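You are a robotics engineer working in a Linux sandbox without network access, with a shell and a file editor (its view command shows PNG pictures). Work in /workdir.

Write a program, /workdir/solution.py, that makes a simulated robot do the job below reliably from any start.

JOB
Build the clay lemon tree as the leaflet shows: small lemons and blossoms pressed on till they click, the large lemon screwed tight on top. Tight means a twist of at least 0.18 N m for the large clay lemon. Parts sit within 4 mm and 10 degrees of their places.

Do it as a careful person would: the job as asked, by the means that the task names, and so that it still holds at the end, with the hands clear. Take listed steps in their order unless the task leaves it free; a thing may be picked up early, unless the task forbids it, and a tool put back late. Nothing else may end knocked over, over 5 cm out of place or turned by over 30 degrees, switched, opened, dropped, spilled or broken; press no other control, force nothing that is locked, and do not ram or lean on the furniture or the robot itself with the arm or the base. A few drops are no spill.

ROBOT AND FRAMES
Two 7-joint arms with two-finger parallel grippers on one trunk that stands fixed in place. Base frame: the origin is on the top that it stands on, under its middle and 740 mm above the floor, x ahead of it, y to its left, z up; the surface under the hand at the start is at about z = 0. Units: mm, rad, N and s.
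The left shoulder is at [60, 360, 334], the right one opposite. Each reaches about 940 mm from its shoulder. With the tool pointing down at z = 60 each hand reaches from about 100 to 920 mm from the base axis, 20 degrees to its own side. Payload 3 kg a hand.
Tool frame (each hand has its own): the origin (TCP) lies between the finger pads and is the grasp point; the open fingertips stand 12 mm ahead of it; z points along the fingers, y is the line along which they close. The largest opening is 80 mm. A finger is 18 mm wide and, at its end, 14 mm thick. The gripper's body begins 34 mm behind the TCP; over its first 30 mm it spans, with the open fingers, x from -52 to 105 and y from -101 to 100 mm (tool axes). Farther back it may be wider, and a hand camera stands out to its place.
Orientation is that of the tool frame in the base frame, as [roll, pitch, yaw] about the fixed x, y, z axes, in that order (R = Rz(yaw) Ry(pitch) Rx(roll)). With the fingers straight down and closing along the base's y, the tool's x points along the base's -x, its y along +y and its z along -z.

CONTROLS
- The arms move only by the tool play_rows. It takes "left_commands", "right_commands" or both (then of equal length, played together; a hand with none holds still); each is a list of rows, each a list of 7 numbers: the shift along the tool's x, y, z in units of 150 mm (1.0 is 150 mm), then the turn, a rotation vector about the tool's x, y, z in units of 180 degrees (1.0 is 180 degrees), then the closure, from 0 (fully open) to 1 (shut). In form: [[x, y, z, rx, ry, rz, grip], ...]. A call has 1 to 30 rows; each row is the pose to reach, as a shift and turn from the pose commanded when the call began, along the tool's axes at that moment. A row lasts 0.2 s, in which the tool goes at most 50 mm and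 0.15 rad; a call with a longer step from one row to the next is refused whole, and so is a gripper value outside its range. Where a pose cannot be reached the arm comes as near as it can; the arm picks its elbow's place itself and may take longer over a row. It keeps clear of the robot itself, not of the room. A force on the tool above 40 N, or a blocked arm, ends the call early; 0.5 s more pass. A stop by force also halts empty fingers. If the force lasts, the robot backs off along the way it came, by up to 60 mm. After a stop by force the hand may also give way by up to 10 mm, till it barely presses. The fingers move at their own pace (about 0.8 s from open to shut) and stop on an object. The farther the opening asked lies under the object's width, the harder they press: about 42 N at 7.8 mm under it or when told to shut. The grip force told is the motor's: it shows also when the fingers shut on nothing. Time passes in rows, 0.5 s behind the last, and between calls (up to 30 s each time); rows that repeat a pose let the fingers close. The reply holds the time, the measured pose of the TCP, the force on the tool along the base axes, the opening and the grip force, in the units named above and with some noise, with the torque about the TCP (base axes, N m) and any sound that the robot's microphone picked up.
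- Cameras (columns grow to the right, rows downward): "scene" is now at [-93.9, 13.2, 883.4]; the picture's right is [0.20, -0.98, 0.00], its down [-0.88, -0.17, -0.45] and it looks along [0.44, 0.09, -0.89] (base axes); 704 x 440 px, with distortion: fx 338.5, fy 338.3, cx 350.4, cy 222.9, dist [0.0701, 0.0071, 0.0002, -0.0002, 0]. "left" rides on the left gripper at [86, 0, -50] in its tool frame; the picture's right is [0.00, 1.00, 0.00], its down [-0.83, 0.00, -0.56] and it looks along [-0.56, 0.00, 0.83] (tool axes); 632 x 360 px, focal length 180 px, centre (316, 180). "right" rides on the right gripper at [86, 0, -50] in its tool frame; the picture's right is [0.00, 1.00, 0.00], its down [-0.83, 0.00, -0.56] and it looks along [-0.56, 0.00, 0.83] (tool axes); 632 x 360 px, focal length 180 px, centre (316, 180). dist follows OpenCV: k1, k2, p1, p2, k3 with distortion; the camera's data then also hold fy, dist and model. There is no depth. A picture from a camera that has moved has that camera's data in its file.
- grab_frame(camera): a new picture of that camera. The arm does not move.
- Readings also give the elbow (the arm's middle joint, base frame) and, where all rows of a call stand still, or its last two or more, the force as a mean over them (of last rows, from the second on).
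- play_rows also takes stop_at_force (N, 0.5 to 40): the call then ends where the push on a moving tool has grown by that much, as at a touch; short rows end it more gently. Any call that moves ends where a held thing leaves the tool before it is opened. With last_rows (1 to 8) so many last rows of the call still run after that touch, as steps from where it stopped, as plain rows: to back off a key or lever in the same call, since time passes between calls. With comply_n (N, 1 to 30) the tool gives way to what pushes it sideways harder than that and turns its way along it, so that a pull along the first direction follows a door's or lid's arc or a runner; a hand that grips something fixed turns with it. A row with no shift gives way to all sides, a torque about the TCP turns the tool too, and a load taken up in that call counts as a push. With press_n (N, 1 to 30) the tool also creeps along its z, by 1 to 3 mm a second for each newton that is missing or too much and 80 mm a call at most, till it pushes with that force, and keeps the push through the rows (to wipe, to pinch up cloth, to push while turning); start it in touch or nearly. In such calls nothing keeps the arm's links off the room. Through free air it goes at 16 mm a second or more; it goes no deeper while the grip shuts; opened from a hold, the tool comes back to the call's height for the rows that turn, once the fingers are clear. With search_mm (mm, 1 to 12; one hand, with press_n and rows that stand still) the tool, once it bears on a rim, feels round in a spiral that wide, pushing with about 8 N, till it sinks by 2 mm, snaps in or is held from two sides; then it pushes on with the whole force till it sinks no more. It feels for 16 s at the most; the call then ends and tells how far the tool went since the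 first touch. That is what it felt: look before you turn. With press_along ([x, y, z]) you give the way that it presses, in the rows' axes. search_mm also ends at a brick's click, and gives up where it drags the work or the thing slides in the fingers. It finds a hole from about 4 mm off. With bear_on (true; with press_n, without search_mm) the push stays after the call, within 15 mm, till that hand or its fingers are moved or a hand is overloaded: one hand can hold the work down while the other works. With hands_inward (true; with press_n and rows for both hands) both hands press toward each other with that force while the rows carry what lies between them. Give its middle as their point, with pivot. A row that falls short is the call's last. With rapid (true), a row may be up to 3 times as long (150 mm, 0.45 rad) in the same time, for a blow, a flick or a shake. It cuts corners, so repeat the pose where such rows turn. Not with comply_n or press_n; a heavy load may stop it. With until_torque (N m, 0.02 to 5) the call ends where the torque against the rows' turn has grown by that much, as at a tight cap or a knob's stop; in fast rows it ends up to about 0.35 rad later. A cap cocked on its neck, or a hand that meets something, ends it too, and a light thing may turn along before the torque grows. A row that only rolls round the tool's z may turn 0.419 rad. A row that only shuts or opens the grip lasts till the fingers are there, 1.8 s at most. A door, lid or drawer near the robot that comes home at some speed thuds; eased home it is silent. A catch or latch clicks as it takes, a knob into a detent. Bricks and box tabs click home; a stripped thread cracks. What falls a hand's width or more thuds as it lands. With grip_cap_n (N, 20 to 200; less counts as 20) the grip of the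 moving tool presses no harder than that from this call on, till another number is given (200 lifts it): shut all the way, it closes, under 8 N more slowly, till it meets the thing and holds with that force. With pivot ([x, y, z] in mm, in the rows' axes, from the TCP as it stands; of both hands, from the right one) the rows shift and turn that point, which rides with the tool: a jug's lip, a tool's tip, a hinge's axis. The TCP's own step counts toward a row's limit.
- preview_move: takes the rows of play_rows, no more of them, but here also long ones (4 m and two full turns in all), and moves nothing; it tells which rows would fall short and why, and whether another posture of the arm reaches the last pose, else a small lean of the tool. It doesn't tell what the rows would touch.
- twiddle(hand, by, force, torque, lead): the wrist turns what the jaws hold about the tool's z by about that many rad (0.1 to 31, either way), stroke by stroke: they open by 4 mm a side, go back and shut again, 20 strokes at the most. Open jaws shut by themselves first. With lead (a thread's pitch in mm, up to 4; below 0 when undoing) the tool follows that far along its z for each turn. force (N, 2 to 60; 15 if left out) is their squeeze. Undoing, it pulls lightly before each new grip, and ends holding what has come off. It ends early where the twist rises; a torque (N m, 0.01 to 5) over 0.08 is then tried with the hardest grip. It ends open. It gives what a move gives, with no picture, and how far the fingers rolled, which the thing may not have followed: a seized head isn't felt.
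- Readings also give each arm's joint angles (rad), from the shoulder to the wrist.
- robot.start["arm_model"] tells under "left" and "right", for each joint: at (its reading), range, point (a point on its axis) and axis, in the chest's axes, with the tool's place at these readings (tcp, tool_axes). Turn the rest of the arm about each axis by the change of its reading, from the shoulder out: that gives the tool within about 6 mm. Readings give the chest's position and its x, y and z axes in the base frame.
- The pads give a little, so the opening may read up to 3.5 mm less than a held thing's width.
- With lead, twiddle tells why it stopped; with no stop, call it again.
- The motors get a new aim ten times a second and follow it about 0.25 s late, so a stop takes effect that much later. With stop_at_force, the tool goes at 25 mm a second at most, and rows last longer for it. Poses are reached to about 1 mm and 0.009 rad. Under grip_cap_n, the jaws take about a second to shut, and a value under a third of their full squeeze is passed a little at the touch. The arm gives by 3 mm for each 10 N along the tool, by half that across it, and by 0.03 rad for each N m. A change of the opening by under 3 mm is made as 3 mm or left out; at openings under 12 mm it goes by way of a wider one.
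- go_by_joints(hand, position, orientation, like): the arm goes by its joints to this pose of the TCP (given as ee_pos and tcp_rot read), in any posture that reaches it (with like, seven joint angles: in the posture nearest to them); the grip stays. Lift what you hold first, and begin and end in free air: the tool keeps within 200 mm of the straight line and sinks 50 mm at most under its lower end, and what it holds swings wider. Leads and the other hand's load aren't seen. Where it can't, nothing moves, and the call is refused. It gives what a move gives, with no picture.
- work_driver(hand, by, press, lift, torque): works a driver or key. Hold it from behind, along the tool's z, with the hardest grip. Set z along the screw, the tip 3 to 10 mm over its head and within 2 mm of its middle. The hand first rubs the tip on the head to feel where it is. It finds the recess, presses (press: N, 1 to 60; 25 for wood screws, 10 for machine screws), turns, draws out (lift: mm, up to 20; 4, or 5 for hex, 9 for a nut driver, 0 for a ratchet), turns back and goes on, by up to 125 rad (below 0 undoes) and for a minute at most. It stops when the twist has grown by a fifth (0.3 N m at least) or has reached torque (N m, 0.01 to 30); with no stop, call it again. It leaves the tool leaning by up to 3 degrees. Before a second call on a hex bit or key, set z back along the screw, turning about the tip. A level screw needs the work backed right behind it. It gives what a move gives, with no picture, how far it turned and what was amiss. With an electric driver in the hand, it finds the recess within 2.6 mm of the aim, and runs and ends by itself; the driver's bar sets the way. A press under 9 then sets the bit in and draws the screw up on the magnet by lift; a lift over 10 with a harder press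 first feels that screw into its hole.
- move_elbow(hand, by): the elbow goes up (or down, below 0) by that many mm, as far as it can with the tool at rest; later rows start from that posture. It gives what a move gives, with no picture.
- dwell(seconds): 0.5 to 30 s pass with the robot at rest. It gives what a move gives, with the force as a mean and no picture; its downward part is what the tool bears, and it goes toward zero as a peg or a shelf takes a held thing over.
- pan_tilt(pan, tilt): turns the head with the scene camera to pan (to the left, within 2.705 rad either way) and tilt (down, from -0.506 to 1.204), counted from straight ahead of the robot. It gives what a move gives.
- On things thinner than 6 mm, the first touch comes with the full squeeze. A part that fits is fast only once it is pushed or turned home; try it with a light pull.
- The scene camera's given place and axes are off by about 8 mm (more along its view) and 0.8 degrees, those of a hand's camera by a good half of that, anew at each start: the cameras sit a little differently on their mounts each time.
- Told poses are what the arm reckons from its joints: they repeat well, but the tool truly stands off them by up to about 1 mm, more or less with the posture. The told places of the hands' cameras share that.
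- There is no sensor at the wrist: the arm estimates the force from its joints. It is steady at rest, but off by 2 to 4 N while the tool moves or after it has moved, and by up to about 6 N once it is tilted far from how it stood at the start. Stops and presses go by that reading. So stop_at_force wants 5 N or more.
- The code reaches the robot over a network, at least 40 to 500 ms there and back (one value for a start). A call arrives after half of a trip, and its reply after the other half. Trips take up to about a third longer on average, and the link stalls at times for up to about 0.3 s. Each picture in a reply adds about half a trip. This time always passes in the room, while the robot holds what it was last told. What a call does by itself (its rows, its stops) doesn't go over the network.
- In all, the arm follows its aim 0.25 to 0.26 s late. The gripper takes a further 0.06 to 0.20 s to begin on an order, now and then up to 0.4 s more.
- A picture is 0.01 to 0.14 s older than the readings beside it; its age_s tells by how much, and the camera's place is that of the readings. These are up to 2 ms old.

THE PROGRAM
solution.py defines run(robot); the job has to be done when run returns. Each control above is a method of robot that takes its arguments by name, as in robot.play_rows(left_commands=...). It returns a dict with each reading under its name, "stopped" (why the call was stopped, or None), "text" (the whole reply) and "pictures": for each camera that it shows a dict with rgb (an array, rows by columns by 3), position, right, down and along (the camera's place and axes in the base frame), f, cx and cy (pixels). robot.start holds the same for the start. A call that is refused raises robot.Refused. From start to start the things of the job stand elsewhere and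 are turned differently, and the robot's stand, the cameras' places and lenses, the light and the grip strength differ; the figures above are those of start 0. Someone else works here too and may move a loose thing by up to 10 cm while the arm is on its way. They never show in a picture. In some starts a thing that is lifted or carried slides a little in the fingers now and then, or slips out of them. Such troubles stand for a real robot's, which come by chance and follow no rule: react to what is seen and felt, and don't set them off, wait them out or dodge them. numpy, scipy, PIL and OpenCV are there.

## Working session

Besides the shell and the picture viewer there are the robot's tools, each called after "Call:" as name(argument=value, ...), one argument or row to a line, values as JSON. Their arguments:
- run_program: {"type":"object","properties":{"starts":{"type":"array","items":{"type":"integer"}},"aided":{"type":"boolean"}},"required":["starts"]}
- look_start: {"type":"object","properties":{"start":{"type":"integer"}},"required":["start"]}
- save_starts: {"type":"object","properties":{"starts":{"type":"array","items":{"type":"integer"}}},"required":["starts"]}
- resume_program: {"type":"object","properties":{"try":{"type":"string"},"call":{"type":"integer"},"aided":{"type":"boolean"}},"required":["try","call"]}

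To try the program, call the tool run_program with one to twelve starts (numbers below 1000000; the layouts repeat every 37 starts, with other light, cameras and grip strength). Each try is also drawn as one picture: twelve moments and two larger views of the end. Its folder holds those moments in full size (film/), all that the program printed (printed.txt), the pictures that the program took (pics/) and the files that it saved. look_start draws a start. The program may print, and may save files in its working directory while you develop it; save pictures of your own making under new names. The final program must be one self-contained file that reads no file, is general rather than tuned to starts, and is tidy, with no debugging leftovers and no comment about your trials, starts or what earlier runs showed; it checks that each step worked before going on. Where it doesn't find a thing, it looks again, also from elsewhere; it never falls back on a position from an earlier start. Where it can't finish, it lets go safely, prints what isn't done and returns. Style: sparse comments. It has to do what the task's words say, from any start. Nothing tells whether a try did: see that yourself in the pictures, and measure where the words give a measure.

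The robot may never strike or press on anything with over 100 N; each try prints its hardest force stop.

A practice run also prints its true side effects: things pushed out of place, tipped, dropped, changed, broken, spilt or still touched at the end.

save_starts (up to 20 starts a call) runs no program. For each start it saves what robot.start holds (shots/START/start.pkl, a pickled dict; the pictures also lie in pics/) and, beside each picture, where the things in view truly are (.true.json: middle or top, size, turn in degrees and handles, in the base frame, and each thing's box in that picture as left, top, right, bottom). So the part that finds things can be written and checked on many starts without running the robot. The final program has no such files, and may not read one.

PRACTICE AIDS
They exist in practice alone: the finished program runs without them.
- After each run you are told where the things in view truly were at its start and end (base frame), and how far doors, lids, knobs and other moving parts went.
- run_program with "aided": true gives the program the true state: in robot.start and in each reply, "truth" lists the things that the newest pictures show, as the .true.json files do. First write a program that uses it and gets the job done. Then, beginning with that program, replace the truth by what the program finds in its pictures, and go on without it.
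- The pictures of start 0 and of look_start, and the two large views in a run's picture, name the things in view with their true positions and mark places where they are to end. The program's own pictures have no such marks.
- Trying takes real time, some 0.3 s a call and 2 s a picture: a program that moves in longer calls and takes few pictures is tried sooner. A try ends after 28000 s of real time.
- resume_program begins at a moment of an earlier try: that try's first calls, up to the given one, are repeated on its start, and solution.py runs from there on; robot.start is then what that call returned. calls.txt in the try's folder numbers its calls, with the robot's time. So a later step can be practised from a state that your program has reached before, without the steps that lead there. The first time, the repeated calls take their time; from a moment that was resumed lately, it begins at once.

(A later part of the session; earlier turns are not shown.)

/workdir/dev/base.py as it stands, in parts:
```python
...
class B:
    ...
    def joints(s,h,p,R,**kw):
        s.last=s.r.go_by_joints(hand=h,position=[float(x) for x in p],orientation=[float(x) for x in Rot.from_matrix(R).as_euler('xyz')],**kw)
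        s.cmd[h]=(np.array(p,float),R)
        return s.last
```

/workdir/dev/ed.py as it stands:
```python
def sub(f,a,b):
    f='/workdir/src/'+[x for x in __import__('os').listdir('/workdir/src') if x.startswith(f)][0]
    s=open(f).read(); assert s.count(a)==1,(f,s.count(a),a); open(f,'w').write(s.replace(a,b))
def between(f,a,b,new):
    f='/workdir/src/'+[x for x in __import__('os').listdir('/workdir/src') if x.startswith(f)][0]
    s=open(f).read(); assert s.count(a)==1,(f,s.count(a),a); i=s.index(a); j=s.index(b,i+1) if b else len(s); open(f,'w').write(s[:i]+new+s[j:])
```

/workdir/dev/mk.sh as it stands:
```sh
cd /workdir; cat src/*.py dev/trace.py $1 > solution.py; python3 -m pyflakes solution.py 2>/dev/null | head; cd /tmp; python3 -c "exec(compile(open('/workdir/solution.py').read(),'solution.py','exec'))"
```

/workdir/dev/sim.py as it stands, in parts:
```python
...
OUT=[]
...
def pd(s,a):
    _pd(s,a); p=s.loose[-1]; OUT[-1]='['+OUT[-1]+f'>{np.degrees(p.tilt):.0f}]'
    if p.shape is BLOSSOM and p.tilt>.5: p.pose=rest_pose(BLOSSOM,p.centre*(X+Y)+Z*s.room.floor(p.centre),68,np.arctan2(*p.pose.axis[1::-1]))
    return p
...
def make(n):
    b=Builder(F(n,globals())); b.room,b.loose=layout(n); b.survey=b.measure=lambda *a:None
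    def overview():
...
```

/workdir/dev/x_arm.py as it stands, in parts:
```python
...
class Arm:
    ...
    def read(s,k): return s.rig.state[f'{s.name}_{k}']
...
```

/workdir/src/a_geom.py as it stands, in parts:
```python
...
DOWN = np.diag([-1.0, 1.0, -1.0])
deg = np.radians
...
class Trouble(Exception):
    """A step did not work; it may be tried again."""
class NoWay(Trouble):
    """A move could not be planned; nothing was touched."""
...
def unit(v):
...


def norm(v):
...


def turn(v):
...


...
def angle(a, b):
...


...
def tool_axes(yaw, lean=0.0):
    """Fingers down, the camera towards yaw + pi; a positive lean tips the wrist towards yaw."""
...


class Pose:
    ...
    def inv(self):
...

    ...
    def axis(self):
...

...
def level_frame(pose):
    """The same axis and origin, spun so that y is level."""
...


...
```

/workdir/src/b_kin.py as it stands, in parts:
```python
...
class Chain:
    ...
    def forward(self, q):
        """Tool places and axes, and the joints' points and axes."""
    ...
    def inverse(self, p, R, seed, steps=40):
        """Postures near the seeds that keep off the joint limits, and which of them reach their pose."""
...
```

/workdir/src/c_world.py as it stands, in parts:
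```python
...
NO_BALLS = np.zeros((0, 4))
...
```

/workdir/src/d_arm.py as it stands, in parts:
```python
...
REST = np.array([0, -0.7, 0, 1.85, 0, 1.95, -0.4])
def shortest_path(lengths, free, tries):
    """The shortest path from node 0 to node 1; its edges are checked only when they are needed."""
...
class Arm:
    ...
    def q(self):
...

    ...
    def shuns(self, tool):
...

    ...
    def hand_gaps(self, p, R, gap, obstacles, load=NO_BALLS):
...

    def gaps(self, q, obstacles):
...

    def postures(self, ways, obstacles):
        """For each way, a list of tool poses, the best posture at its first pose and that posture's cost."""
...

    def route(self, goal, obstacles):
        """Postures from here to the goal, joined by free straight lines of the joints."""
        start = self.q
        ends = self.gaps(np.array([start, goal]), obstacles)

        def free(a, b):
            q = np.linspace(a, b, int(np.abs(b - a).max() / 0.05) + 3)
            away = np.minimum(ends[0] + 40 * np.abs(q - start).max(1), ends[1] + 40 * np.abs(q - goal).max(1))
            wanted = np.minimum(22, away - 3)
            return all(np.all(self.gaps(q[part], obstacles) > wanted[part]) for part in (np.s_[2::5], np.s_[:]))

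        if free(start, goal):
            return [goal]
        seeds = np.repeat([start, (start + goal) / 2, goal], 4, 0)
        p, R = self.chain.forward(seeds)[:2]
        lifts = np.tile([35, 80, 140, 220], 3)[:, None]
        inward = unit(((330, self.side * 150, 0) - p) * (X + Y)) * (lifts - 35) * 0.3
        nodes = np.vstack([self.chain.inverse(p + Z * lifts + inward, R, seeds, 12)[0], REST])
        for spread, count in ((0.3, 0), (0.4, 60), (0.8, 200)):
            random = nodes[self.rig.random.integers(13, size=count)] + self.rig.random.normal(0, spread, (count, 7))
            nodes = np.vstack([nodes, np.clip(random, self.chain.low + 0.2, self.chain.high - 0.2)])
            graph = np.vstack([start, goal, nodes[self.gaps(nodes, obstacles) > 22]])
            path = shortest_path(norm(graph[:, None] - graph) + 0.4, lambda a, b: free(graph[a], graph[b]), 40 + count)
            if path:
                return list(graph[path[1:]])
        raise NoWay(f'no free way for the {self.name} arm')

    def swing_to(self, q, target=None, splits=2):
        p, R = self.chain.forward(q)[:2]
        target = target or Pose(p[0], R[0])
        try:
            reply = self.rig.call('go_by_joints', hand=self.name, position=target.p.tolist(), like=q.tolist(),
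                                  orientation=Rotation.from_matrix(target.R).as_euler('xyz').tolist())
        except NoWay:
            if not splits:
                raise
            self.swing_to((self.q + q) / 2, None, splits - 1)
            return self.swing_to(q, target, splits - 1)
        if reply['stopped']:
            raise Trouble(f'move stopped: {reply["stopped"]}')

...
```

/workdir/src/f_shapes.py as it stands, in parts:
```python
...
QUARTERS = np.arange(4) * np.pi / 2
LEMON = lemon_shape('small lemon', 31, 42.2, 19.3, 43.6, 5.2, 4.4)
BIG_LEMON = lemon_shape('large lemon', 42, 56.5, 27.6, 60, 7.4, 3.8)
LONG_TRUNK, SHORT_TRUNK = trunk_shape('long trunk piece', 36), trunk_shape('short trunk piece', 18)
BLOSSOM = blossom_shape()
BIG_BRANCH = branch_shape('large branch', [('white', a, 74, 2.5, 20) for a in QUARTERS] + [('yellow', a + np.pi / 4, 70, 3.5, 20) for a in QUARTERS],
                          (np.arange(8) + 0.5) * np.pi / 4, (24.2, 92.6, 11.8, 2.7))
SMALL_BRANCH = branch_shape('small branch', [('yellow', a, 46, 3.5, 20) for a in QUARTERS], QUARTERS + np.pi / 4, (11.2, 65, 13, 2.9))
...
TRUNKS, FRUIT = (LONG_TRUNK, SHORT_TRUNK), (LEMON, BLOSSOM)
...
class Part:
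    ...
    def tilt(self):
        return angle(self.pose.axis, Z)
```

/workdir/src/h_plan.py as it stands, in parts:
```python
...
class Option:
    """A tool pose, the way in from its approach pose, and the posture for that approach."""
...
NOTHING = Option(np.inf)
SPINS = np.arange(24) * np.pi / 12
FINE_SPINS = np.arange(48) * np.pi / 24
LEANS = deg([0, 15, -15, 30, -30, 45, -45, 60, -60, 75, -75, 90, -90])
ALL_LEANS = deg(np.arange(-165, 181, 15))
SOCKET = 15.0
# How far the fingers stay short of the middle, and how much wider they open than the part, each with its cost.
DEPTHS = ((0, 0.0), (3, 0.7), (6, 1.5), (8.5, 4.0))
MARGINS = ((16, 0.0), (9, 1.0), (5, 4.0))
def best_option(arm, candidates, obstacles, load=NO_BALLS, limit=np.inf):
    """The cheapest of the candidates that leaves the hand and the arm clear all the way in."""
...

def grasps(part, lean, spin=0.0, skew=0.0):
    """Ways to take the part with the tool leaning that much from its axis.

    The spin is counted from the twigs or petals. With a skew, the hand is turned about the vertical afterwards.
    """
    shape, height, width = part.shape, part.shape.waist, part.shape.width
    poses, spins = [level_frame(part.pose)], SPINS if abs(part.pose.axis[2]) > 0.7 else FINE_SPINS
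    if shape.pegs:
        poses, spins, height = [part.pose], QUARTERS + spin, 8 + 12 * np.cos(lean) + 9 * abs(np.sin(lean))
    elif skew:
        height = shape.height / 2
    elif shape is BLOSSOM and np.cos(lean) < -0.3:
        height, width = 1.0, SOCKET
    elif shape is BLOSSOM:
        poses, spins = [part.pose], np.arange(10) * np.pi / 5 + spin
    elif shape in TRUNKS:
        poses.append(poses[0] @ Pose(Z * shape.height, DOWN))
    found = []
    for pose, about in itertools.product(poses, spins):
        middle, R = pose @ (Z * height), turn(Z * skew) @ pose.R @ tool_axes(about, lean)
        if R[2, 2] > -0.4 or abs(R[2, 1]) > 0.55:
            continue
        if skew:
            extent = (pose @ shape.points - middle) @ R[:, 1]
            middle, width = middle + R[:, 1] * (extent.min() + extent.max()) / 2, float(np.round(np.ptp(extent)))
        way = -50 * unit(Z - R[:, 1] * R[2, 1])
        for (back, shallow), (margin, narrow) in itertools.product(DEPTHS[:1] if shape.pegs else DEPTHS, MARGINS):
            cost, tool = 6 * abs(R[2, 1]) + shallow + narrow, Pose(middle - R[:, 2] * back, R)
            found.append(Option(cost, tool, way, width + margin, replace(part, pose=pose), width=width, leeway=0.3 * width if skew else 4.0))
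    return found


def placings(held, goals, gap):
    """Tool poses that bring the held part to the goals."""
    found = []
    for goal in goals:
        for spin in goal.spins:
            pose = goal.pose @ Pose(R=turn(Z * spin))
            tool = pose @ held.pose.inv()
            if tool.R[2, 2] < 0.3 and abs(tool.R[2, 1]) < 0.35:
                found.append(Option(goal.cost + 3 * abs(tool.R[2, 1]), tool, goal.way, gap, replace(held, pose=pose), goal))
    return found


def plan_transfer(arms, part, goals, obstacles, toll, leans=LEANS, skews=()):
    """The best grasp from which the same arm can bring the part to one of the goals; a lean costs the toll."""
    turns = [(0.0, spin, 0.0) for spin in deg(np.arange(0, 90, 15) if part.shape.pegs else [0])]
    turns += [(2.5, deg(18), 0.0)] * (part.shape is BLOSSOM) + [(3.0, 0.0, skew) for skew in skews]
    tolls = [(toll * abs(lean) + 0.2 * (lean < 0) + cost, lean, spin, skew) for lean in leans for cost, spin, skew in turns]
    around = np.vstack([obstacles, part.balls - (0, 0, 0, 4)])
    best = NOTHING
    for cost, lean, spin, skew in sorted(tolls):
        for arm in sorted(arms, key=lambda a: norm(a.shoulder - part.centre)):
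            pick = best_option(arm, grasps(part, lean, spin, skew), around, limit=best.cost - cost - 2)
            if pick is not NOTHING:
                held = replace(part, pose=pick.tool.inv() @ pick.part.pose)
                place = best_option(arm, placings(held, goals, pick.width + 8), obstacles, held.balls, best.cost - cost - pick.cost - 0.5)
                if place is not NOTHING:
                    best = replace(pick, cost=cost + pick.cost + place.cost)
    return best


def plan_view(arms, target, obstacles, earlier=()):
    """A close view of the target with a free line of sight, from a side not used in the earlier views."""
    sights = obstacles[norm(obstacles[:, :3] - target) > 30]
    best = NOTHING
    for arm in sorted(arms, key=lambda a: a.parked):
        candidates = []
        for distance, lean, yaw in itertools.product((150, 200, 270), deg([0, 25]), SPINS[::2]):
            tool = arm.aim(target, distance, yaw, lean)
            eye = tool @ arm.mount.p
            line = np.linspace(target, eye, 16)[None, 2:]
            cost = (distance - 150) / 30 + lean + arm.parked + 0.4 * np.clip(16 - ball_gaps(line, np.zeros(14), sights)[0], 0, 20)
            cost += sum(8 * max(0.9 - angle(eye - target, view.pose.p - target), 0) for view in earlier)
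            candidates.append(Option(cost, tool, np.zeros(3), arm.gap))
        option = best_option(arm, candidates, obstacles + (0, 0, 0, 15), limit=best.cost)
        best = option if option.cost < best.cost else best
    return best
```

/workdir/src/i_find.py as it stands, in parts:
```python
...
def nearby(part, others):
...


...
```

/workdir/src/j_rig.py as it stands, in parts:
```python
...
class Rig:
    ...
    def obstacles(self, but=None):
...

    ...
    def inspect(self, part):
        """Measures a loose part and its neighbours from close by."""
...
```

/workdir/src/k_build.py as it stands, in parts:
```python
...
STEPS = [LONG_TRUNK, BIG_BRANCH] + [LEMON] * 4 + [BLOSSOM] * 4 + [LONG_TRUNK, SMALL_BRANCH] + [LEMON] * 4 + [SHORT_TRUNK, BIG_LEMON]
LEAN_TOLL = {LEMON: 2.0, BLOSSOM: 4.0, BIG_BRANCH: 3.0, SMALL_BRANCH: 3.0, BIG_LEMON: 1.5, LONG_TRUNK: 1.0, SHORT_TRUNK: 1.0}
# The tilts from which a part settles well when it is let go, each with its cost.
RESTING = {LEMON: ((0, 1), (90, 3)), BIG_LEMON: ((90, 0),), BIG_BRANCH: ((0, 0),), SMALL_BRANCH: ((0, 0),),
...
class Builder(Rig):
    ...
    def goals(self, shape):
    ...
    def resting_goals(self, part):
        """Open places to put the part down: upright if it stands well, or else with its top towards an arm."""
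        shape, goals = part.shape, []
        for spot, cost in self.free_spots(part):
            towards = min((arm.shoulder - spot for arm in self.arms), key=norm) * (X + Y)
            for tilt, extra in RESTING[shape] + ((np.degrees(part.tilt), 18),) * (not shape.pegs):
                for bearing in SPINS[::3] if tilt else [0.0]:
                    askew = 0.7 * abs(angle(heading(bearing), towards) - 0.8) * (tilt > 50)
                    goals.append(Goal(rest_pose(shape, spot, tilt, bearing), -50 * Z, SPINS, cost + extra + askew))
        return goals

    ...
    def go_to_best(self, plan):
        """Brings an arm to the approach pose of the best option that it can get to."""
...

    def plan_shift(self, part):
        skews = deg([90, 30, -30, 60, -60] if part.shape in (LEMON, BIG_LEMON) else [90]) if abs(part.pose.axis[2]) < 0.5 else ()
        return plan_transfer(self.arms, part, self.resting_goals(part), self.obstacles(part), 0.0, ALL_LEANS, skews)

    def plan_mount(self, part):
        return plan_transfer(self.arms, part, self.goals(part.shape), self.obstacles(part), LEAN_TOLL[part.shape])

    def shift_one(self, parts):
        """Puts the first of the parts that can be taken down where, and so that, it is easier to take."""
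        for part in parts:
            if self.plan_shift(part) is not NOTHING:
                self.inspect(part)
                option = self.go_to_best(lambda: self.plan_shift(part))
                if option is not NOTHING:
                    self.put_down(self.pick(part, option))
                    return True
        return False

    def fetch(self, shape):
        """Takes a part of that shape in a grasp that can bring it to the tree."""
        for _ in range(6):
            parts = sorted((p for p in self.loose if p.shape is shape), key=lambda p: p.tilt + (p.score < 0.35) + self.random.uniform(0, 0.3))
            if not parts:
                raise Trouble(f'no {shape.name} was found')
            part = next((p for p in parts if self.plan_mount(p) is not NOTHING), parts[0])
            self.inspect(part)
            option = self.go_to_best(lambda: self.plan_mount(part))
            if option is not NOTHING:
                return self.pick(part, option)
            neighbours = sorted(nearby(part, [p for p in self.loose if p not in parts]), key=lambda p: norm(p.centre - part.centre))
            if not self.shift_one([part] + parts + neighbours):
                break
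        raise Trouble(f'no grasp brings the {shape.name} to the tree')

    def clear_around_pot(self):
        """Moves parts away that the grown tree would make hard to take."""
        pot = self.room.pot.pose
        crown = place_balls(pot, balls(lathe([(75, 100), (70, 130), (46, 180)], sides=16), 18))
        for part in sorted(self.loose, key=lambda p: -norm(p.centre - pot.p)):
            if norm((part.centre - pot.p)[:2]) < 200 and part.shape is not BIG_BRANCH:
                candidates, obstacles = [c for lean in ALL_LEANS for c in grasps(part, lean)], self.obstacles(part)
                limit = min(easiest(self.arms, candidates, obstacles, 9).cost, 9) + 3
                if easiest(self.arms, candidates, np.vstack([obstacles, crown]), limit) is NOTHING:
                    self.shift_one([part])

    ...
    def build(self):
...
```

```bash
cd /workdir; python3 - <<'E'
exec(open('dev/ed.py').read())
between('h','def grasps(','def placings(','''def grasps(part, lean, spin=0.0, skew=0.0):
    """Ways to take the part with the tool leaning that much from its axis.

    The spin is counted from the twigs or petals. With a skew, the hand is turned about the vertical afterwards.
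    """
    shape, height, width = part.shape, part.shape.waist, part.shape.width
    poses, spins = [level_frame(part.pose)], FINE_SPINS if part.lies else SPINS
    if shape.pegs:
        poses, spins, height = [part.pose], QUARTERS, 8 + 12 * np.cos(lean) + 9 * abs(np.sin(lean))
    elif skew:
        height = shape.height / 2
    elif shape is BLOSSOM and np.cos(lean) < -0.3:
        height, width = 1.0, SOCKET
    elif shape is BLOSSOM and not part.lies:
        poses, spins = [part.pose], np.arange(10) * np.pi / 5
    elif shape in TRUNKS:
        poses.append(poses[0] @ Pose(Z * shape.height, DOWN))
    found = []
    for pose, about in itertools.product(poses, spins + spin):
        middle, R = pose @ (Z * height), turn(Z * skew) @ pose.R @ tool_axes(about, lean)
        if R[2, 2] > -0.4 or abs(R[2, 1]) > 0.55:
            continue
        if skew:
            extent = (pose @ shape.points - middle) @ R[:, 1]
            middle, width = middle + R[:, 1] * (extent.min() + extent.max()) / 2, float(np.round(np.ptp(extent)))
        way = -50 * unit(Z - R[:, 1] * R[2, 1])
        for (back, shallow), (margin, narrow) in itertools.product(DEPTHS[:1] if shape.pegs else DEPTHS, MARGINS):
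            cost, tool = 6 * abs(R[2, 1]) + shallow + narrow, Pose(middle - R[:, 2] * back, R)
            found.append(Option(cost, tool, way, width + margin, replace(part, pose=pose), width=width, leeway=0.3 * width if skew else 4.0))
    return found


def mounting_turns(part):
    """Cost, lean, spin and skew of the grasps in which the part can be put on the tree."""
    spins = [(0.0, 0)]
    if part.shape.pegs:
        spins = [(0.0, spin) for spin in range(0, 90, 15)]
    elif part.shape is BLOSSOM and not part.lies:
        spins += [(1.5, 9), (1.5, -9), (2.5, 18)]
    return [(LEAN_TOLL[part.shape] * abs(lean) + 0.2 * (lean < 0) + cost, lean, deg(spin), 0.0) for lean in LEANS for cost, spin in spins]


def shifting_turns(part):
    """The same for all grasps that lift the part; those between the usual ones are tried last."""
    turns = [(cost, spin, 0) for cost, lean, spin, _ in mounting_turns(part) if not lean]
    if not part.lies:
        turns += [(6.0, deg(spin), 0) for spin in (5, -5)]
    elif part.shape in (LEMON, BIG_LEMON):
        turns += [(6.0 if skew % 30 else 3.0, 0.0, skew) for skew in range(-75, 91, 15) if skew]
    else:
        turns += [(3.0, 0.0, 90), (6.0, 0.0, 15), (6.0, 0.0, -15), (8.0, 0.0, 30), (8.0, 0.0, -30)]
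    return [(cost + rare, lean + deg(off), spin, deg(skew)) for lean in ALL_LEANS for cost, spin, skew in turns for rare, off in ((0, 0), (5, 7.5))]


''')
between('h','def plan_transfer(','def plan_view(','''def plan_transfer(arms, part, goals, obstacles, turns, limit=np.inf):
    """The best grasp from which the same arm can bring the part to one of the goals with some room to spare."""
    around = np.vstack([obstacles, part.balls - (0, 0, 0, 4)])
    best = NOTHING
    for (cost, lean, spin, skew), arm in itertools.product(sorted(turns), sorted(arms, key=lambda a: norm(a.shoulder - part.centre))):
        spare = min(best.cost, limit) - cost
        if spare < 2:
            break
        pick = best_option(arm, grasps(part, lean, spin, skew), around, limit=spare - 2)
        if pick is not NOTHING:
            held = replace(part, pose=pick.tool.inv() @ pick.part.pose)
            place = best_option(arm, placings(held, goals, pick.width + 10), obstacles + (0, 0, 0, 1), held.balls, spare - pick.cost - 0.5)
            if place is not NOTHING:
                best = replace(pick, cost=cost + pick.cost + place.cost)
    return best


''')
sub('h',"SOCKET = 15.0\n","SOCKET = 15.0\nLEAN_TOLL = {LEMON: 2.0, BLOSSOM: 4.0, BIG_BRANCH: 3.0, SMALL_BRANCH: 3.0, BIG_LEMON: 1.5, LONG_TRUNK: 1.0, SHORT_TRUNK: 1.0}\n")
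sub('k',"LEAN_TOLL = {LEMON: 2.0, BLOSSOM: 4.0, BIG_BRANCH: 3.0, SMALL_BRANCH: 3.0, BIG_LEMON: 1.5, LONG_TRUNK: 1.0, SHORT_TRUNK: 1.0}\n","")
sub('f','''        return angle(self.pose.axis, Z)
''','''        return angle(self.pose.axis, Z)

    @property
    def lies(self):
        return abs(self.pose.axis[2]) < 0.7
''')
between('k','    def plan_shift(','    def shift_one(','''    def plan_shift(self, part):
        return plan_transfer(self.arms, part, self.resting_goals(part), self.obstacles(part), shifting_turns(part))

    def plan_mount(self, part, limit=np.inf):
        return plan_transfer(self.arms, part, self.goals(part.shape), self.obstacles(part), mounting_turns(part), limit)

''')
between('k','    def fetch(','    def clear_around_pot(','''    def fetch(self, shape):
        """Takes a part of that shape in a grasp that brings it to the tree; rather than use an awkward one, it shifts the part first."""
        for limit in (13, 16, np.inf, np.inf, np.inf, np.inf):
            parts = sorted((p for p in self.loose if p.shape is shape), key=lambda p: p.tilt + (p.score < 0.35) + self.random.uniform(0, 0.3))
            if not parts:
                raise Trouble(f'no {shape.name} was found')
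            part = next((p for p in parts if self.plan_mount(p, limit) is not NOTHING), parts[0])
            self.inspect(part)
            option = self.go_to_best(lambda: self.plan_mount(part, limit))
            if option is not NOTHING:
                return self.pick(part, option)
            neighbours = sorted(nearby(part, [p for p in self.loose if p not in parts]), key=lambda p: norm(p.centre - part.centre))
            self.shift_one([part] + [p for p in parts + neighbours if p is not part and limit == np.inf])
        raise Trouble(f'no grasp brings the {shape.name} to the tree')

''')
E
(python3 dev/sim.py 2 0 3 > /tmp/s1 2>&1 & python3 dev/sim.py 28 20 32 > /tmp/s2 2>&1; wait); cat /tmp/s1 /tmp/s2
```

```text
2 ok 105s 463c [sl86R-75c8>90] [b3L-0c3>0] [sl87L-75c9>90] sl88L-90c12 [!the small lemon cannot be brought to its place in this grasp>90] sl84R-60c9 [sl99R150c32>99] [ll98R121c9>90]
0 ok 130s 441c [b69R68c22>12] [ll88R-60c7>90] [sl91L-106c13>90] sl74L45c11 [sl90R135c8>90] sl90R60c11
3 ok 66s 380c [b68L-42c32>70] b68R-45c9 sl88L75c9
28 FAILED 135s 410c [b2L52c13>0] [lt0L52c13>0] [sl87L-60c10>90] sl90L-60c10 st1L15c11 ll96R110c10 !the large lemon cannot be brought to its place in this grasp
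20 ok 60s 390c [sl84R-75c8>90] [b69L60c12>0] sl88L60c9
32 ok 214s 446c [sl99R143c14>90] [b175L-165c22>175] lt94R-45c10 sl88R90c11 sl90L90c10 [sl85R-85c10>90] [ll99R-120c6>90]
```

```bash
cd /workdir; sed -i 's/(np.degrees(part.tilt), 18)/(np.degrees(part.tilt), 30)/' src/k_build.py; sed -i 's/if p.shape is BLOSSOM and p.tilt>.5:/if p.shape is BLOSSOM and 2>p.tilt>.5:/' dev/sim.py; cat > /tmp/x.py <<'E'
__name__='x'; exec(open('/workdir/dev/sim.py').read()); import builtins; P=builtins.print
n=int(sys.argv[1]); b=make(n)
_g=Builder.go_to_goal
def g(s,arm,goals):
    nf=len(arm.failed)
    try: return _g(s,arm,goals)
    except Trouble:
        P(OUT[-1],'failed approaches',len(arm.failed)-nf,'q',arm.q.round(2),'tool',arm.pose.p.round(),'held',arm.held.pose.p.round(1),arm.held.pose.axis.round(2))
        c=placings(arm.held,goals,arm.width+9); obs=s.obstacles(); P(len(c))
        G=np.array([[arm.hand_gaps((k.tool.p-k.way*sh)[None],k.tool.R[None],k.gap,obs,arm.load if sh==1 else NO_BALLS)[0] for sh in (0,.2,.4,.7,1)] for k in c])
        for k in np.argsort(-G.min(1))[:6]: P(G[k].round(1),c[k].tool.p.round(),c[k].tool.axis.round(2),arm.postures([[c[k].above,c[k].tool]],obs)[1],arm.shuns(c[k].tool))
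        sys.exit()
Builder.go_to_goal=g
b.build()
E
(python3 /tmp/x.py 2 > /tmp/s1 2>&1 & python3 /tmp/x.py 28 > /tmp/s2 2>&1; wait); cat /tmp/s1 /tmp/s2
```

```text
sl88L-90c12 failed approaches 1 q [ 0.89  0.89  0.41  1.49 -0.4   0.82 -0.49] tool [ 304. -315.   74.] held [19.3  0.   0. ] [-1. -0. -0.]
24
[ 7.2 13.7 17.4 24.  26.2] [245.  57. 124.] [ 0.96 -0.26  0.05] [5.40923664] True
[ 7.1 16.1 25.1 35.2 32.4] [245.  57. 124.] [ 0.86 -0.5   0.05] [5.78837283] True
[-11.3 -11.5 -10.8  -3.9   5.5] [245.  57. 124.] [-0.   -1.    0.02] [5.47849649] False
[-14.6 -13.2 -11.2  -6.9  -1.4] [245.  57. 124.] [ 0.26 -0.97  0.03] [inf] False
[-19.1 -19.2 -19.2 -14.2  -5.4] [245.  57. 124.] [-0.5  -0.87 -0.  ] [1.91993082] False
[-20.9 -21.  -20.  -11.4  -1.8] [245.  57. 124.] [-0.26 -0.97  0.01] [3.69073489] False
ll96R110c10 failed approaches 5 q [-0.31 -0.98  2.02  2.07  0.94  1.   -0.53] tool [-16. 172.  74.] held [-24.6  13.5  -6. ] [ 0.82 -0.49  0.3 ]
224
[ 8.4 18.4 28.4 43.4 50.4] [344. 375.  33.] [ 0.3  -0.21 -0.93] [inf] False
[ 8.4 18.4 28.4 43.4 47. ] [344. 376.  33.] [ 0.06 -0.36 -0.93] [inf] False
[ 8.4 18.4 28.4 43.4 50.4] [344. 374.  33.] [ 0.36  0.06 -0.93] [0.85460029] False
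[ 8.4 18.4 28.4 43.4 50.4] [345. 376.  33.] [-0.21 -0.3  -0.93] [inf] False
[ 8.3 18.3 28.3 43.3 50.4] [345. 374.  33.] [ 0.21  0.3  -0.93] [0.59424256] True
[ 8.3 18.3 28.3 43.3 50.4] [346. 376.  33.] [-0.36 -0.06 -0.93] [inf] False
```

```bash
cd /workdir; python3 - <<'E'
exec(open('dev/ed.py').read())
between('d','    def route(','    def swing_to(','''    def route(self, goal, obstacles):
        """Postures from here to the goal, joined by free straight lines of the joints."""
        ends = np.array([self.q, goal])
        end_gaps = self.gaps(ends, obstacles)

        def clear(q):
            near_ends = (end_gaps + 1.8 * room * np.abs(q[:, None] - ends).max(2)).min(1) - 3
            return self.gaps(q, obstacles) > np.minimum(room, near_ends)

        def free(a, b):
            q = np.linspace(graph[a], graph[b], int(np.abs(graph[b] - graph[a]).max() * 440 / room) + 3)
            return clear(q[2::5]).all() and clear(q).all()

        seeds = np.repeat([ends[0], ends.mean(0), goal], 4, 0)
        p, R = self.chain.forward(seeds)[:2]
        lifts = np.tile([35, 80, 140, 220], 3)[:, None]
        inward = unit(((330, self.side * 150, 0) - p) * (X + Y)) * (lifts - 35) * 0.3
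        nodes = np.vstack([self.chain.inverse(p + Z * lifts + inward, R, seeds, 12)[0], REST])
        for room, spread, count in ((22, 0, 0), (22, 0.4, 60), (22, 0.8, 200), (14, 0.2, 150), (9, 0.4, 200)):
            random = nodes[self.rig.random.integers(13, size=count)] + self.rig.random.normal(0, spread, (count, 7))
            nodes = np.vstack([nodes, np.clip(random, self.chain.low + 0.2, self.chain.high - 0.2)])
            graph = np.vstack([ends, nodes[clear(nodes)]])
            path = shortest_path(norm(graph[:, None] - graph) ** (1 + 0.5 * (room < 20)) + 0.4, free, 40 + count)
            if path:
                return list(graph[path[1:]])
        raise NoWay(f'no free way for the {self.name} arm')

''')
E
(python3 /tmp/x.py 2 > /tmp/s1 2>&1 & python3 /tmp/x.py 28 > /tmp/s2 2>&1; wait); cat /tmp/s1 /tmp/s2
```

```text
(no output)
```

```bash
cd /workdir; sh dev/mk.sh; cat dev/lg.sh
```

```text
# lg.sh RUN from to : compact log
awk -v a=$2 -v b=$3 '$1>=a && $1<=b' /workdir/runs/$1*/log.txt | grep -v "^ *[0-9]* \{5,\}[a-z]* \?[a-z]*\( piece\)\?(" | grep -v "> pick\|> line_up\|> press_on\|> slide_on\|> confirm\|> inspect\|check_tree v[0-9]* pot\|stop_at_force': 25\|stop_at_force': 10" | sed "s/play_rows //; s/stopped in row [0-9]* ([a-z]* hand)://; s/'//g; s/ \+/ /g; s/ ray [-0-9.]*//; s/ x([-0-9. ]*)//; s/ h-\?[0-9]* y-\?[0-9.]*//; s/small lemon/sl/; s/large branch/LB/; s/small branch/SB/; s/ piece//; s/check_//; s/stop_at_force/saf/; s/the \(left\|right\) tool went since the first touch/went/" | cut -c1-${4:-170}
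```

Call:
run_program(
  starts=[0,3],
  aided=true,
)

```text
start 0: the program ran to its end; ended at 1542 s after 910 calls; force stops 1, the hardest at 40 N; side effects: none; picture: runs/026_start0/film.png
truly, at the start (base frame, mm): majolica pot middle [284.0, 52.0, 100.0], turned -4.0 degrees; long trunk piece middle [240.0, 380.0, 27.0], turned -177.0 degrees; long trunk piece middle [242.0, 459.0, 18.0], turned 31.0 degrees; short trunk piece middle [216.0, 274.0, 18.0], turned -90.0 degrees; large leafy branch middle [368.0, 303.0, 19.0], turned -90.0 degrees; small leafy branch middle [476.0, -289.0, 19.0], turned 84.0 degrees; small clay lemon middle [354.0, -109.0, 25.0], turned -120.0 degrees; small clay lemon middle [363.0, -268.0, 25.0], turned -103.0 degrees; small clay lemon middle [270.0, -236.0, 31.0], turned -90.0 degrees; small clay lemon middle [265.0, -311.0, 25.0], turned -11.0 degrees; white clay blossom middle [437.0, -50.0, 10.0], turned -34.0 degrees; white clay blossom middle [220.0, -129.0, 20.0], turned 83.0 degrees; white clay blossom middle [212.0, -236.0, 20.0], turned -90.0 degrees; white clay blossom middle [212.0, -294.0, 20.0], turned -90.0 degrees; small clay lemon middle [194.0, -51.0, 15.0], turned 115.0 degrees; small clay lemon middle [343.0, -212.0, 25.0], turned -145.0 degrees
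truly, at the end (base frame, mm): majolica pot middle [278.0, 56.0, 100.0], turned 2.0 degrees; long trunk piece middle [278.0, 56.0, 132.0], turned -13.0 degrees; short trunk piece middle [216.0, 274.0, 18.0], turned -90.0 degrees; large leafy branch middle [278.0, 56.0, 106.0], turned -89.0 degrees; small leafy branch middle [278.0, 56.0, 160.0], turned 97.0 degrees; small clay lemon middle [273.0, 102.0, 181.0], turned 55.0 degrees; small clay lemon middle [283.0, 11.0, 181.0], turned -95.0 degrees; small clay lemon middle [328.0, 7.0, 127.0], turned -71.0 degrees; small clay lemon middle [327.0, 106.0, 127.0], turned 64.0 degrees; white clay blossom middle [279.0, -18.0, 116.0], turned -73.0 degrees; white clay blossom middle [277.0, 130.0, 116.0], turned 90.0 degrees; white clay blossom middle [204.0, 56.0, 116.0], turned 113.0 degrees; white clay blossom middle [352.0, 57.0, 116.0], turned -67.0 degrees; small clay lemon middle [321.0, 334.0, 24.0], turned 134.0 degrees; small clay lemon middle [228.0, 105.0, 127.0], turned 36.0 degrees; small clay lemon middle [324.0, 62.0, 181.0], turned 101.0 degrees
Trying again: the small lemon cannot be brought to its place in this grasp
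Trying again: the small lemon did not click
Trying again: the pot was not found
Trying again: the pot was not found
Not finished: too many tries failed. Still to do: small lemon, short trunk piece, large lemon, tightening the large lemon.
real 1741 cpu 173 calls 909 looks 157 []

start 3: the program ran to its end; ended at 1437 s after 859 calls; force stops 0; side effects: none; picture: runs/026_start3/film.png
truly, at the start (base frame, mm): majolica pot middle [319.0, 41.0, 100.0], turned 116.0 degrees; long trunk piece middle [243.0, 271.0, 27.0], turned -140.0 degrees; long trunk piece middle [255.0, 383.0, 27.0], turned 16.0 degrees; short trunk piece middle [324.0, 460.0, 9.0], turned -66.0 degrees; large leafy branch middle [368.0, 303.0, 19.0], turned -90.0 degrees; small leafy branch middle [384.0, -292.0, 19.0], turned -64.0 degrees; small clay lemon middle [270.0, -120.0, 31.0], turned -90.0 degrees; small clay lemon middle [198.0, -125.0, 25.0], turned 80.0 degrees; small clay lemon middle [265.0, -207.0, 25.0], turned 155.0 degrees; small clay lemon middle [270.0, -294.0, 31.0], turned -90.0 degrees; white clay blossom middle [203.0, -60.0, 10.0], turned 42.0 degrees; white clay blossom middle [187.0, -189.0, 20.0], turned 176.0 degrees; white clay blossom middle [212.0, -236.0, 20.0], turned -90.0 degrees; white clay blossom middle [212.0, -294.0, 20.0], turned -90.0 degrees; small clay lemon middle [328.0, -120.0, 31.0], turned -90.0 degrees; small clay lemon middle [436.0, -179.0, 25.0], turned -115.0 degrees
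truly, at the end (base frame, mm): majolica pot middle [319.0, 40.0, 100.0], turned 115.0 degrees; long trunk piece middle [319.0, 41.0, 132.0], turned 164.0 degrees; short trunk piece middle [318.0, 40.0, 177.0], turned 136.0 degrees; large leafy branch middle [319.0, 40.0, 106.0], turned -66.0 degrees; small leafy branch middle [319.0, 40.0, 160.0], turned -58.0 degrees; small clay lemon middle [384.0, 15.0, 127.0], turned -135.0 degrees; small clay lemon middle [357.0, 65.0, 181.0], turned 12.0 degrees; small clay lemon middle [294.0, 79.0, 181.0], turned 55.0 degrees; small clay lemon middle [254.0, 65.0, 127.0], turned -137.0 degrees; white clay blossom middle [289.0, 108.0, 116.0], turned -27.0 degrees; white clay blossom middle [252.0, 10.0, 116.0], turned -88.0 degrees; white clay blossom middle [349.0, -27.0, 116.0], turned -107.0 degrees; white clay blossom middle [387.0, 70.0, 116.0], turned -45.0 degrees; small clay lemon middle [294.0, -25.0, 127.0], turned -92.0 degrees; small clay lemon middle [280.0, 16.0, 181.0], turned 53.0 degrees; small clay lemon middle [343.0, 2.0, 181.0], turned -120.0 degrees
Trying again: move stopped: stopped (left hand): the held thing left the tool; the commanded pose is now the measured one
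Trying again: the large lemon cannot be brought to its place in this grasp
The lemon tree is built.
real 1539 cpu 137 calls 858 looks 153 ['heard: thud', 'stopped (left hand): the held thing left the tool; the commanded pose is now the measured one']
```

```bash
cd /workdir; grep -n "> add\|^ *[0-9]* *! \|BAD" runs/026_start0/log.txt | cut -c1-150 | awk -F: '{print $2 $3}' | tr -s ' ' | head -70
```

```text
 48 > add long trunk piece 1
 154 truth held err(-2.4 -1.2 -1.8) dtilt -1 BAD
 157 > add large branch 2
 183 > add small lemon 3
 213 > add small lemon 4
 242 > add small lemon 5
 276 > add small lemon 6
 298 ! line_up Trouble('the small lemon cannot be brought to its place in this grasp')
 298 ! press_on Trouble('the small lemon cannot be brought to its place in this grasp')
 298 ! add Trouble('the small lemon cannot be brought to its place in this grasp')
 353 > add small lemon 6
 383 > add blossom 7
 422 > add blossom 8
 454 > add blossom 9
 484 > add blossom 10
 515 > add long trunk piece 11
 548 > add small branch 12
 577 > add small lemon 13
 607 > add small lemon 14
 638 > add small lemon 15
 702 > add small lemon 16
 742 < inspect v124 small lemon(335.5 -303.0 18.9) t77 h52 y38.0 s0.68 err(-2.6 -4.6 0.1) dtilt 21 BAD
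 757 truth held err(4.0 -0.4 3.6) dtilt 170 BAD
 773 truth held err(3.8 0.3 4.0) dtilt 169 BAD
 777 truth held err(3.6 0.1 3.7) dtilt 169 BAD
 787 truth held err(4.7 -0.3 3.6) dtilt 165 BAD
 791 truth held err(3.9 -0.0 3.5) dtilt 165 BAD
 807 truth held err(4.1 -0.1 3.1) dtilt 161 BAD
 814 ! press_on Trouble('the small lemon did not click')
 814 ! add Trouble('the small lemon did not click')
 819 truth held err(4.7 -0.5 3.0) dtilt 160 BAD
```

View /workdir/runs/026_start3/film.png

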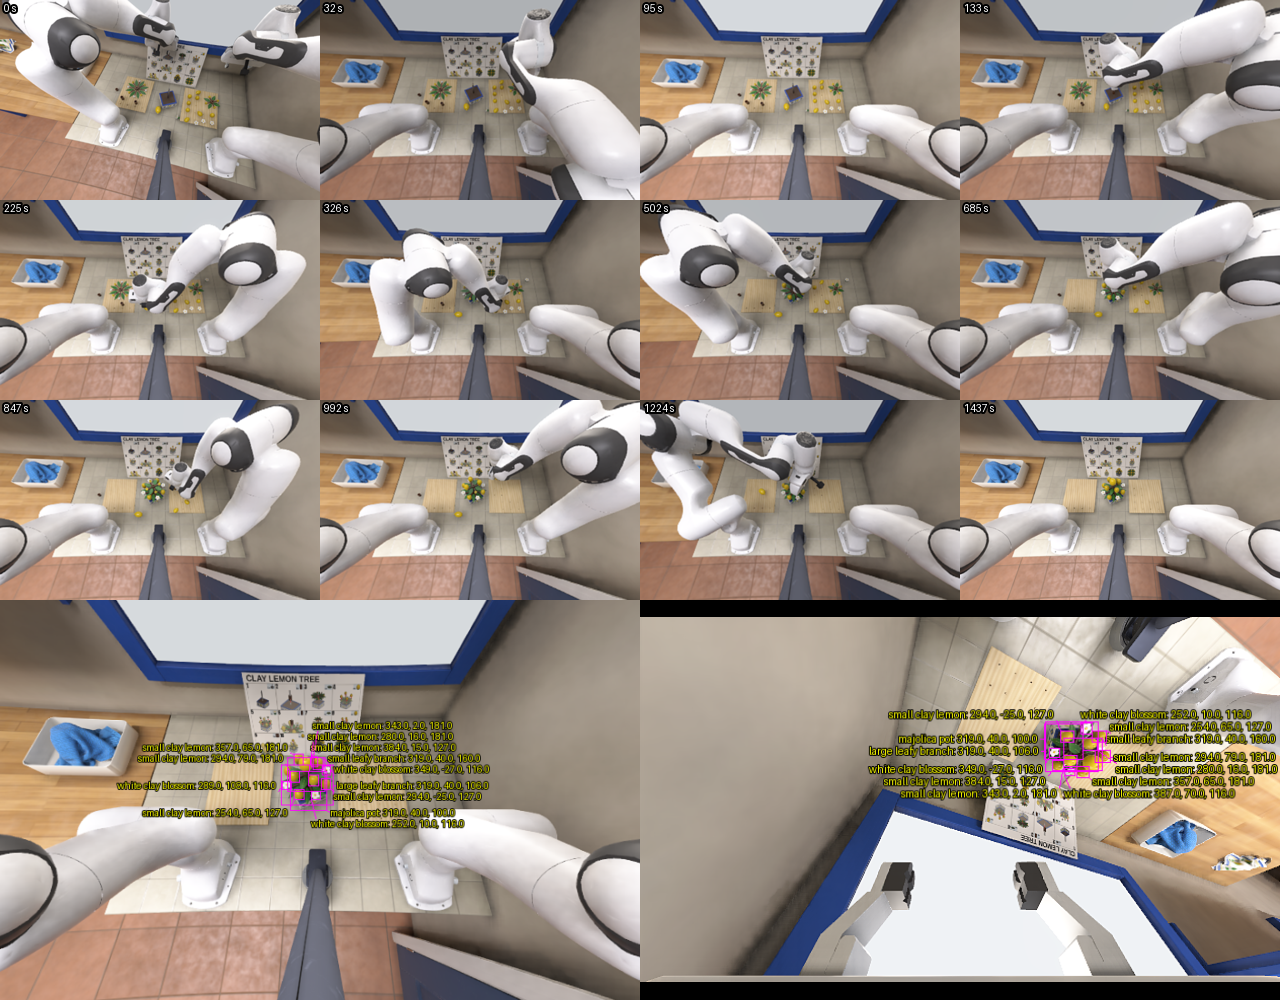

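```bash
cd /workdir; sh dev/lg.sh 026_start0 276 320 200; echo ...; sh dev/lg.sh 026_start0 702 909 200
```

```text
 276 fit tree v48 LB(283.6 52.6 96.1) t1 s0.50 d (-0.3 0.6 -0.1) rot (-2.8 0.4 -0.7)
 276 fit confirm v48 sl(336.9 98.4 105.3) t2 s0.75 d (0.1 -0.0 -0.6) rot (0.5 -0.8 0.2)
 276 fit confirm v48 sl(337.2 97.5 110.3) t1 s0.54 d (0.2 -0.5 -2.6) rot (-1.0 -1.3 -0.4)
 276 > add sl 6
 284 < inspect v50 sl(344.3 -361.5 13.8) t85 s0.56 
 289 approach opt[right c9.9 (366 -364 21) z(-0.41 0.15 -0.90) g47 lean-60] 
 291 fit pick v51 sl(344.2 -361.5 13.8) t85 s0.45 d (-0.1 -0.2 -0.1) rot (0.2 0.1 -0.7)
 292 . r {saf: 8} (365.0 -364.3 21.0) F (1 -1 2) gap 47.3
 293 . r {grip_cap_n: 35} (364.9 -364.1 21.0) F (1 0 2) gap 30.4
 294 REFUSED go_by_joints refused: it found no way there; nothing moved
 295 REFUSED go_by_joints refused: it found no way there; nothing moved
 297 REFUSED go_by_joints refused: it found no way there; nothing moved
 298 approach opt[right c1.9 (238 111 126) z(-0.10 -0.87 -0.48) g39 lean-60] FAILED
 298 ! line_up Trouble(the sl cannot be brought to its place in this grasp)
 298 ! press_on Trouble(the sl cannot be brought to its place in this grasp)
 298 ! add Trouble(the sl cannot be brought to its place in this grasp)
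 298 > free_hands
 298 > put_down right
 298 REFUSED go_by_joints refused: it found no way there; nothing moved
 299 REFUSED go_by_joints refused: it found no way there; nothing moved
 305 approach opt[right c7.7 (376 390 30) z(0.28 0.44 -0.86) g39 lean-60] 
 307 truth held 
 307 fit hold v52 sl(390.2 405.1 74.4) t90 s0.21 d (0.1 -0.2 -0.1) rot (-0.0 0.0 -0.3)
 307 fit hold v52 sl(392.2 402.7 81.0) t105 s0.45 d (0.7 0.0 1.6) rot (11.1 -9.8 -8.9)
 308 . r {saf: 6} (376.1 390.1 30.5) F (1 -3 5) gap 30.2
 310 > survey
...
 702 fit tree v116 SB(284.4 52.5 150.3) t0 s0.45 d (-0.6 0.0 0.0) rot (1.4 0.7 5.9)
 702 fit confirm v116 sl(330.6 47.8 160.1) t1 s0.69 d (0.2 -0.4 0.9) rot (0.6 -0.6 -0.9)
 702 fit confirm v116 sl(329.8 47.3 164.1) t2 s0.58 d (0.2 -0.4 -2.1) rot (-0.8 1.9 0.3)
 702 > add sl 16
 711 < inspect v118 sl(420.9 -132.9 27.7) t99 s0.78 err(-0.1 -0.9 -0.4) dtilt -1
 718 < inspect v120 sl(421.0 -132.6 26.9) t97 s0.77 err(0.0 -1.1 -0.3) dtilt 1
 723 approach opt[left c9.1 (427 -154 30) z(-0.35 0.12 -0.93) g58 lean-82] 
 725 fit pick v121 sl(420.9 -132.2 26.6) t97 s0.66 d (-0.2 0.4 -0.3) rot (0.4 -0.4 -0.2)
 726 . l {saf: 8} (427.4 -153.2 29.4) F (2 -1 2) gap 58.2
 727 . l {grip_cap_n: 35} (427.3 -153.3 29.4) F (2 -1 2) gap 37.1
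 728 > put_down left
 730 approach opt[left c3.9 (346 -285 30) z(-0.00 0.10 -0.99) g46 lean-82] 
 732 truth held err(-1.6 -1.5 -0.5) dtilt -0
 732 fit hold v122 sl(360.4 -269.9 74.9) t90 s0.32 d (-0.0 -0.2 0.1) rot (0.0 -0.1 -0.0)
 732 fit hold v122 sl(357.4 -268.6 74.8) t90 s0.40 d (-0.6 -1.1 0.0) rot (0.1 0.0 9.9)
 733 . l {saf: 6} (345.9 -285.7 30.0) F (0 2 2) gap 37.0
 742 < inspect v124 sl(335.5 -303.0 18.9) t77 s0.68 err(-2.6 -4.6 0.1) dtilt 21 BAD
 747 approach opt[right c5.2 (350 -285 27) z(-0.45 -0.57 -0.68) g47 lean-30] 
 749 fit pick v125 sl(336.0 -302.9 19.0) t77 s0.66 d (0.5 0.2 0.1) rot (0.3 0.1 0.4)
 750 . r {saf: 8} (350.6 -285.0 27.7) F (0 1 2) gap 48.0
 751 . r {grip_cap_n: 35} (350.4 -285.0 27.5) F (-0 1 2) gap 30.0
 755 approach opt[right c0.8 (240 59 184) z(-0.39 -0.26 -0.88) g39 lean-30] 
 757 truth held err(4.0 -0.4 3.6) dtilt 170 BAD
 757 fit hold v126 sl(238.5 56.9 204.6) t3 s0.27 d (0.0 0.1 0.3) rot (0.0 0.1 -0.0)
 757 fit hold v126 sl(237.9 58.4 204.6) t3 s0.40 d (1.2 1.2 0.4) rot (1.2 5.5 1.0)
 757 fit tree v126 SB(284.4 52.4 150.4) t1 s0.52 d (0.2 -0.1 0.1) rot (-0.7 0.9 0.2)
 759 . r {saf: 6} (241.1 59.4 193.7) F (1 1 2) gap 29.8 touch
 760 . r {press_n: 9} (241.1 59.9 191.9) F (-0 2 8) gap 29.8
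 761 . r {press_n: 9, search_mm: 4} (239.2 68.2 178.9) F (-1 2 4) gap 29.8 went: [-1.8, 8.3, -13.0] it sank and bears again, or is held from two sides
 762 . r {press_n: 13} (239.6 69.7 178.0) F (-3 4 13) gap 29.8
 763 . r {press_n: 18} (239.9 71.0 177.3) F (-4 5 18) gap 29.8
 764 . r {press_n: 23} (240.0 72.5 176.5) F (-3 7 22) gap 29.8
 765 . r {press_n: 27} (240.2 73.4 175.8) F (-4 8 26) gap 29.8
 766 . r {press_n: 30} (240.3 74.4 175.3) F (-4 11 28) gap 30.0
 771 approach opt[right c0.5 (240 59 184) z(-0.39 -0.26 -0.88) g39 lean-30] 
 773 truth held err(3.8 0.3 4.0) dtilt 169 BAD
 773 fit hold v127 sl(238.4 56.7 204.9) t3 s0.34 d (0.0 0.1 0.4) rot (0.1 0.1 -0.0)
 773 fit hold v127 sl(237.9 58.1 204.9) t2 s0.42 d (0.8 0.9 0.4) rot (1.6 4.0 1.5)
 773 fit tree v127 SB(284.7 52.2 150.4) t1 s0.49 d (0.1 -0.2 0.0) rot (-0.2 -1.0 9.7)
 775 approach opt[right c0.6 (240 51 184) z(-0.31 -0.35 -0.88) g39 lean-30] 
 777 truth held err(3.6 0.1 3.7) dtilt 169 BAD
 777 fit hold v128 sl(238.9 49.3 204.2) t3 s0.28 d (0.1 0.1 0.1) rot (-0.0 -0.1 -0.0)
 777 fit hold v128 sl(239.3 49.9 204.1) t2 s0.35 d (1.2 1.2 0.0) rot (-1.7 1.9 0.5)
 777 fit tree v128 SB(285.1 52.4 150.4) t0 s0.54 d (0.1 -0.0 -0.0) rot (0.9 -0.4 -0.3)
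 779 . r {saf: 6} (242.0 52.9 196.2) F (1 3 2) gap 29.8 touch
 780 . r {press_n: 9} (241.7 52.9 195.2) F (0 3 7) gap 29.8
 781 . r {press_n: 9, search_mm: 4} (246.3 49.0 188.5) F (2 0 2) gap 29.8 went: [4.7, -3.9, -6.6] it sank and bears again, or is held from two sides
 785 approach opt[right c0.6 (240 51 184) z(-0.31 -0.35 -0.88) g39 lean-30] 
 787 truth held err(4.7 -0.3 3.6) dtilt 165 BAD
 787 fit hold v129 sl(239.5 49.3 204.8) t3 s0.29 d (0.1 0.1 0.2) rot (-0.0 -0.0 -0.0)
 787 fit hold v129 sl(240.8 52.1 204.8) t4 s0.36 d (1.6 1.9 0.1) rot (2.8 0.8 0.1)
 787 fit tree v129 SB(282.2 54.2 150.3) t0 s0.52 d (-2.8 1.8 -0.1) rot (-0.0 0.6 -6.1)
 789 approach opt[right c0.3 (238 58 184) z(-0.39 -0.26 -0.89) g39 lean-30] 
 791 truth held err(3.9 -0.0 3.5) dtilt 165 BAD
 791 fit hold v130 sl(236.3 56.4 204.4) t2 s0.31 d (-0.1 0.2 0.3) rot (0.0 0.1 -0.0)
 791 fit hold v130 sl(236.2 58.3 204.3) t2 s0.37 d (1.4 1.7 0.2) rot (1.2 4.7 1.4)
 791 fit tree v130 SB(282.2 54.8 150.2) t1 s0.54 d (0.0 0.8 -0.1) rot (-0.8 0.2 0.3)
 793 . r {saf: 6} (238.0 58.0 193.3) F (-1 1 4) gap 29.8 touch
 794 . r {press_n: 9} (238.0 58.2 192.8) F (-2 1 8) gap 29.8
 795 . r {press_n: 9, search_mm: 4} (230.1 65.3 182.3) F (-0 1 4) gap 29.8 went: [-8.1, 6.7, -10.4] it sank and bears again, or is held from two sides
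 796 . r {press_n: 13} (229.6 66.6 180.8) F (-2 4 12) gap 30.0
 797 . r {press_n: 18} (229.6 67.5 180.0) F (-3 5 16) gap 30.0
 798 . r {press_n: 23} (229.4 68.8 179.0) F (-6 4 22) gap 30.0
 799 . r {press_n: 27} (230.0 69.4 180.5) F (-2 2 5) gap 29.8 the force on the tool passed its limit at 40 N (the readings are from after the stop)
 800 . r {press_n: 30} (231.3 72.3 178.2) F (-2 2 30) gap 30.0
 805 approach opt[right c0.4 (238 58 184) z(-0.39 -0.26 -0.89) g39 lean-30] 
 807 truth held err(4.1 -0.1 3.1) dtilt 161 BAD
 807 fit hold v131 sl(236.0 57.1 204.2) t3 s0.34 d (-0.1 0.2 0.4) rot (0.2 0.2 -0.0)
 807 fit hold v131 sl(236.0 59.2 204.1) t3 s0.40 d (1.0 1.4 0.3) rot (2.8 3.3 1.8)
 807 fit tree v131 SB(282.2 54.9 150.2) t1 s0.53 d (-0.0 0.1 0.0) rot (0.0 -0.2 6.3)
 809 . r {saf: 6} (238.4 53.7 193.9) F (1 2 2) gap 29.8 touch
 810 . r {press_n: 9} (238.5 54.2 192.4) F (-1 3 8) gap 29.8
 811 . r {press_n: 9, search_mm: 4} (238.0 54.9 189.4) F (4 9 6) gap 29.8 went: [-0.5, 0.9, -2.9]
 814 ! press_on Trouble(the sl did not click)
 814 ! add Trouble(the sl did not click)
 814 > free_hands
 814 > put_down right
 817 approach opt[right c2.4 (348 299 33) z(-0.48 0.12 -0.87) g39 lean-30] 
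 819 truth held err(4.7 -0.5 3.0) dtilt 160 BAD
 819 fit hold v132 sl(345.5 300.7 59.1) t0 s0.20 d (0.1 0.3 -0.1) rot (0.2 -0.1 -0.0)
 819 fit hold v132 sl(344.6 302.9 58.6) t8 s0.25 d (-0.8 0.0 -0.7) rot (7.5 -0.1 -0.3)
 820 . r {saf: 6} (347.4 298.9 37.2) F (-0 -0 3) gap 29.8 touch
 822 > survey
 865 fit locate_pot v144 pot(281.7 54.9 0.8) t0 s0.21 d (-3.0 2.4 0.2) rot (-0.0 0.0 1.3)
 865 > free_hands
 865 > survey
 908 fit locate_pot v156 pot(282.0 55.0 0.8) t0 s0.21 d (-2.8 2.4 0.3) rot (-0.0 0.0 1.4)
 908 > free_hands
```

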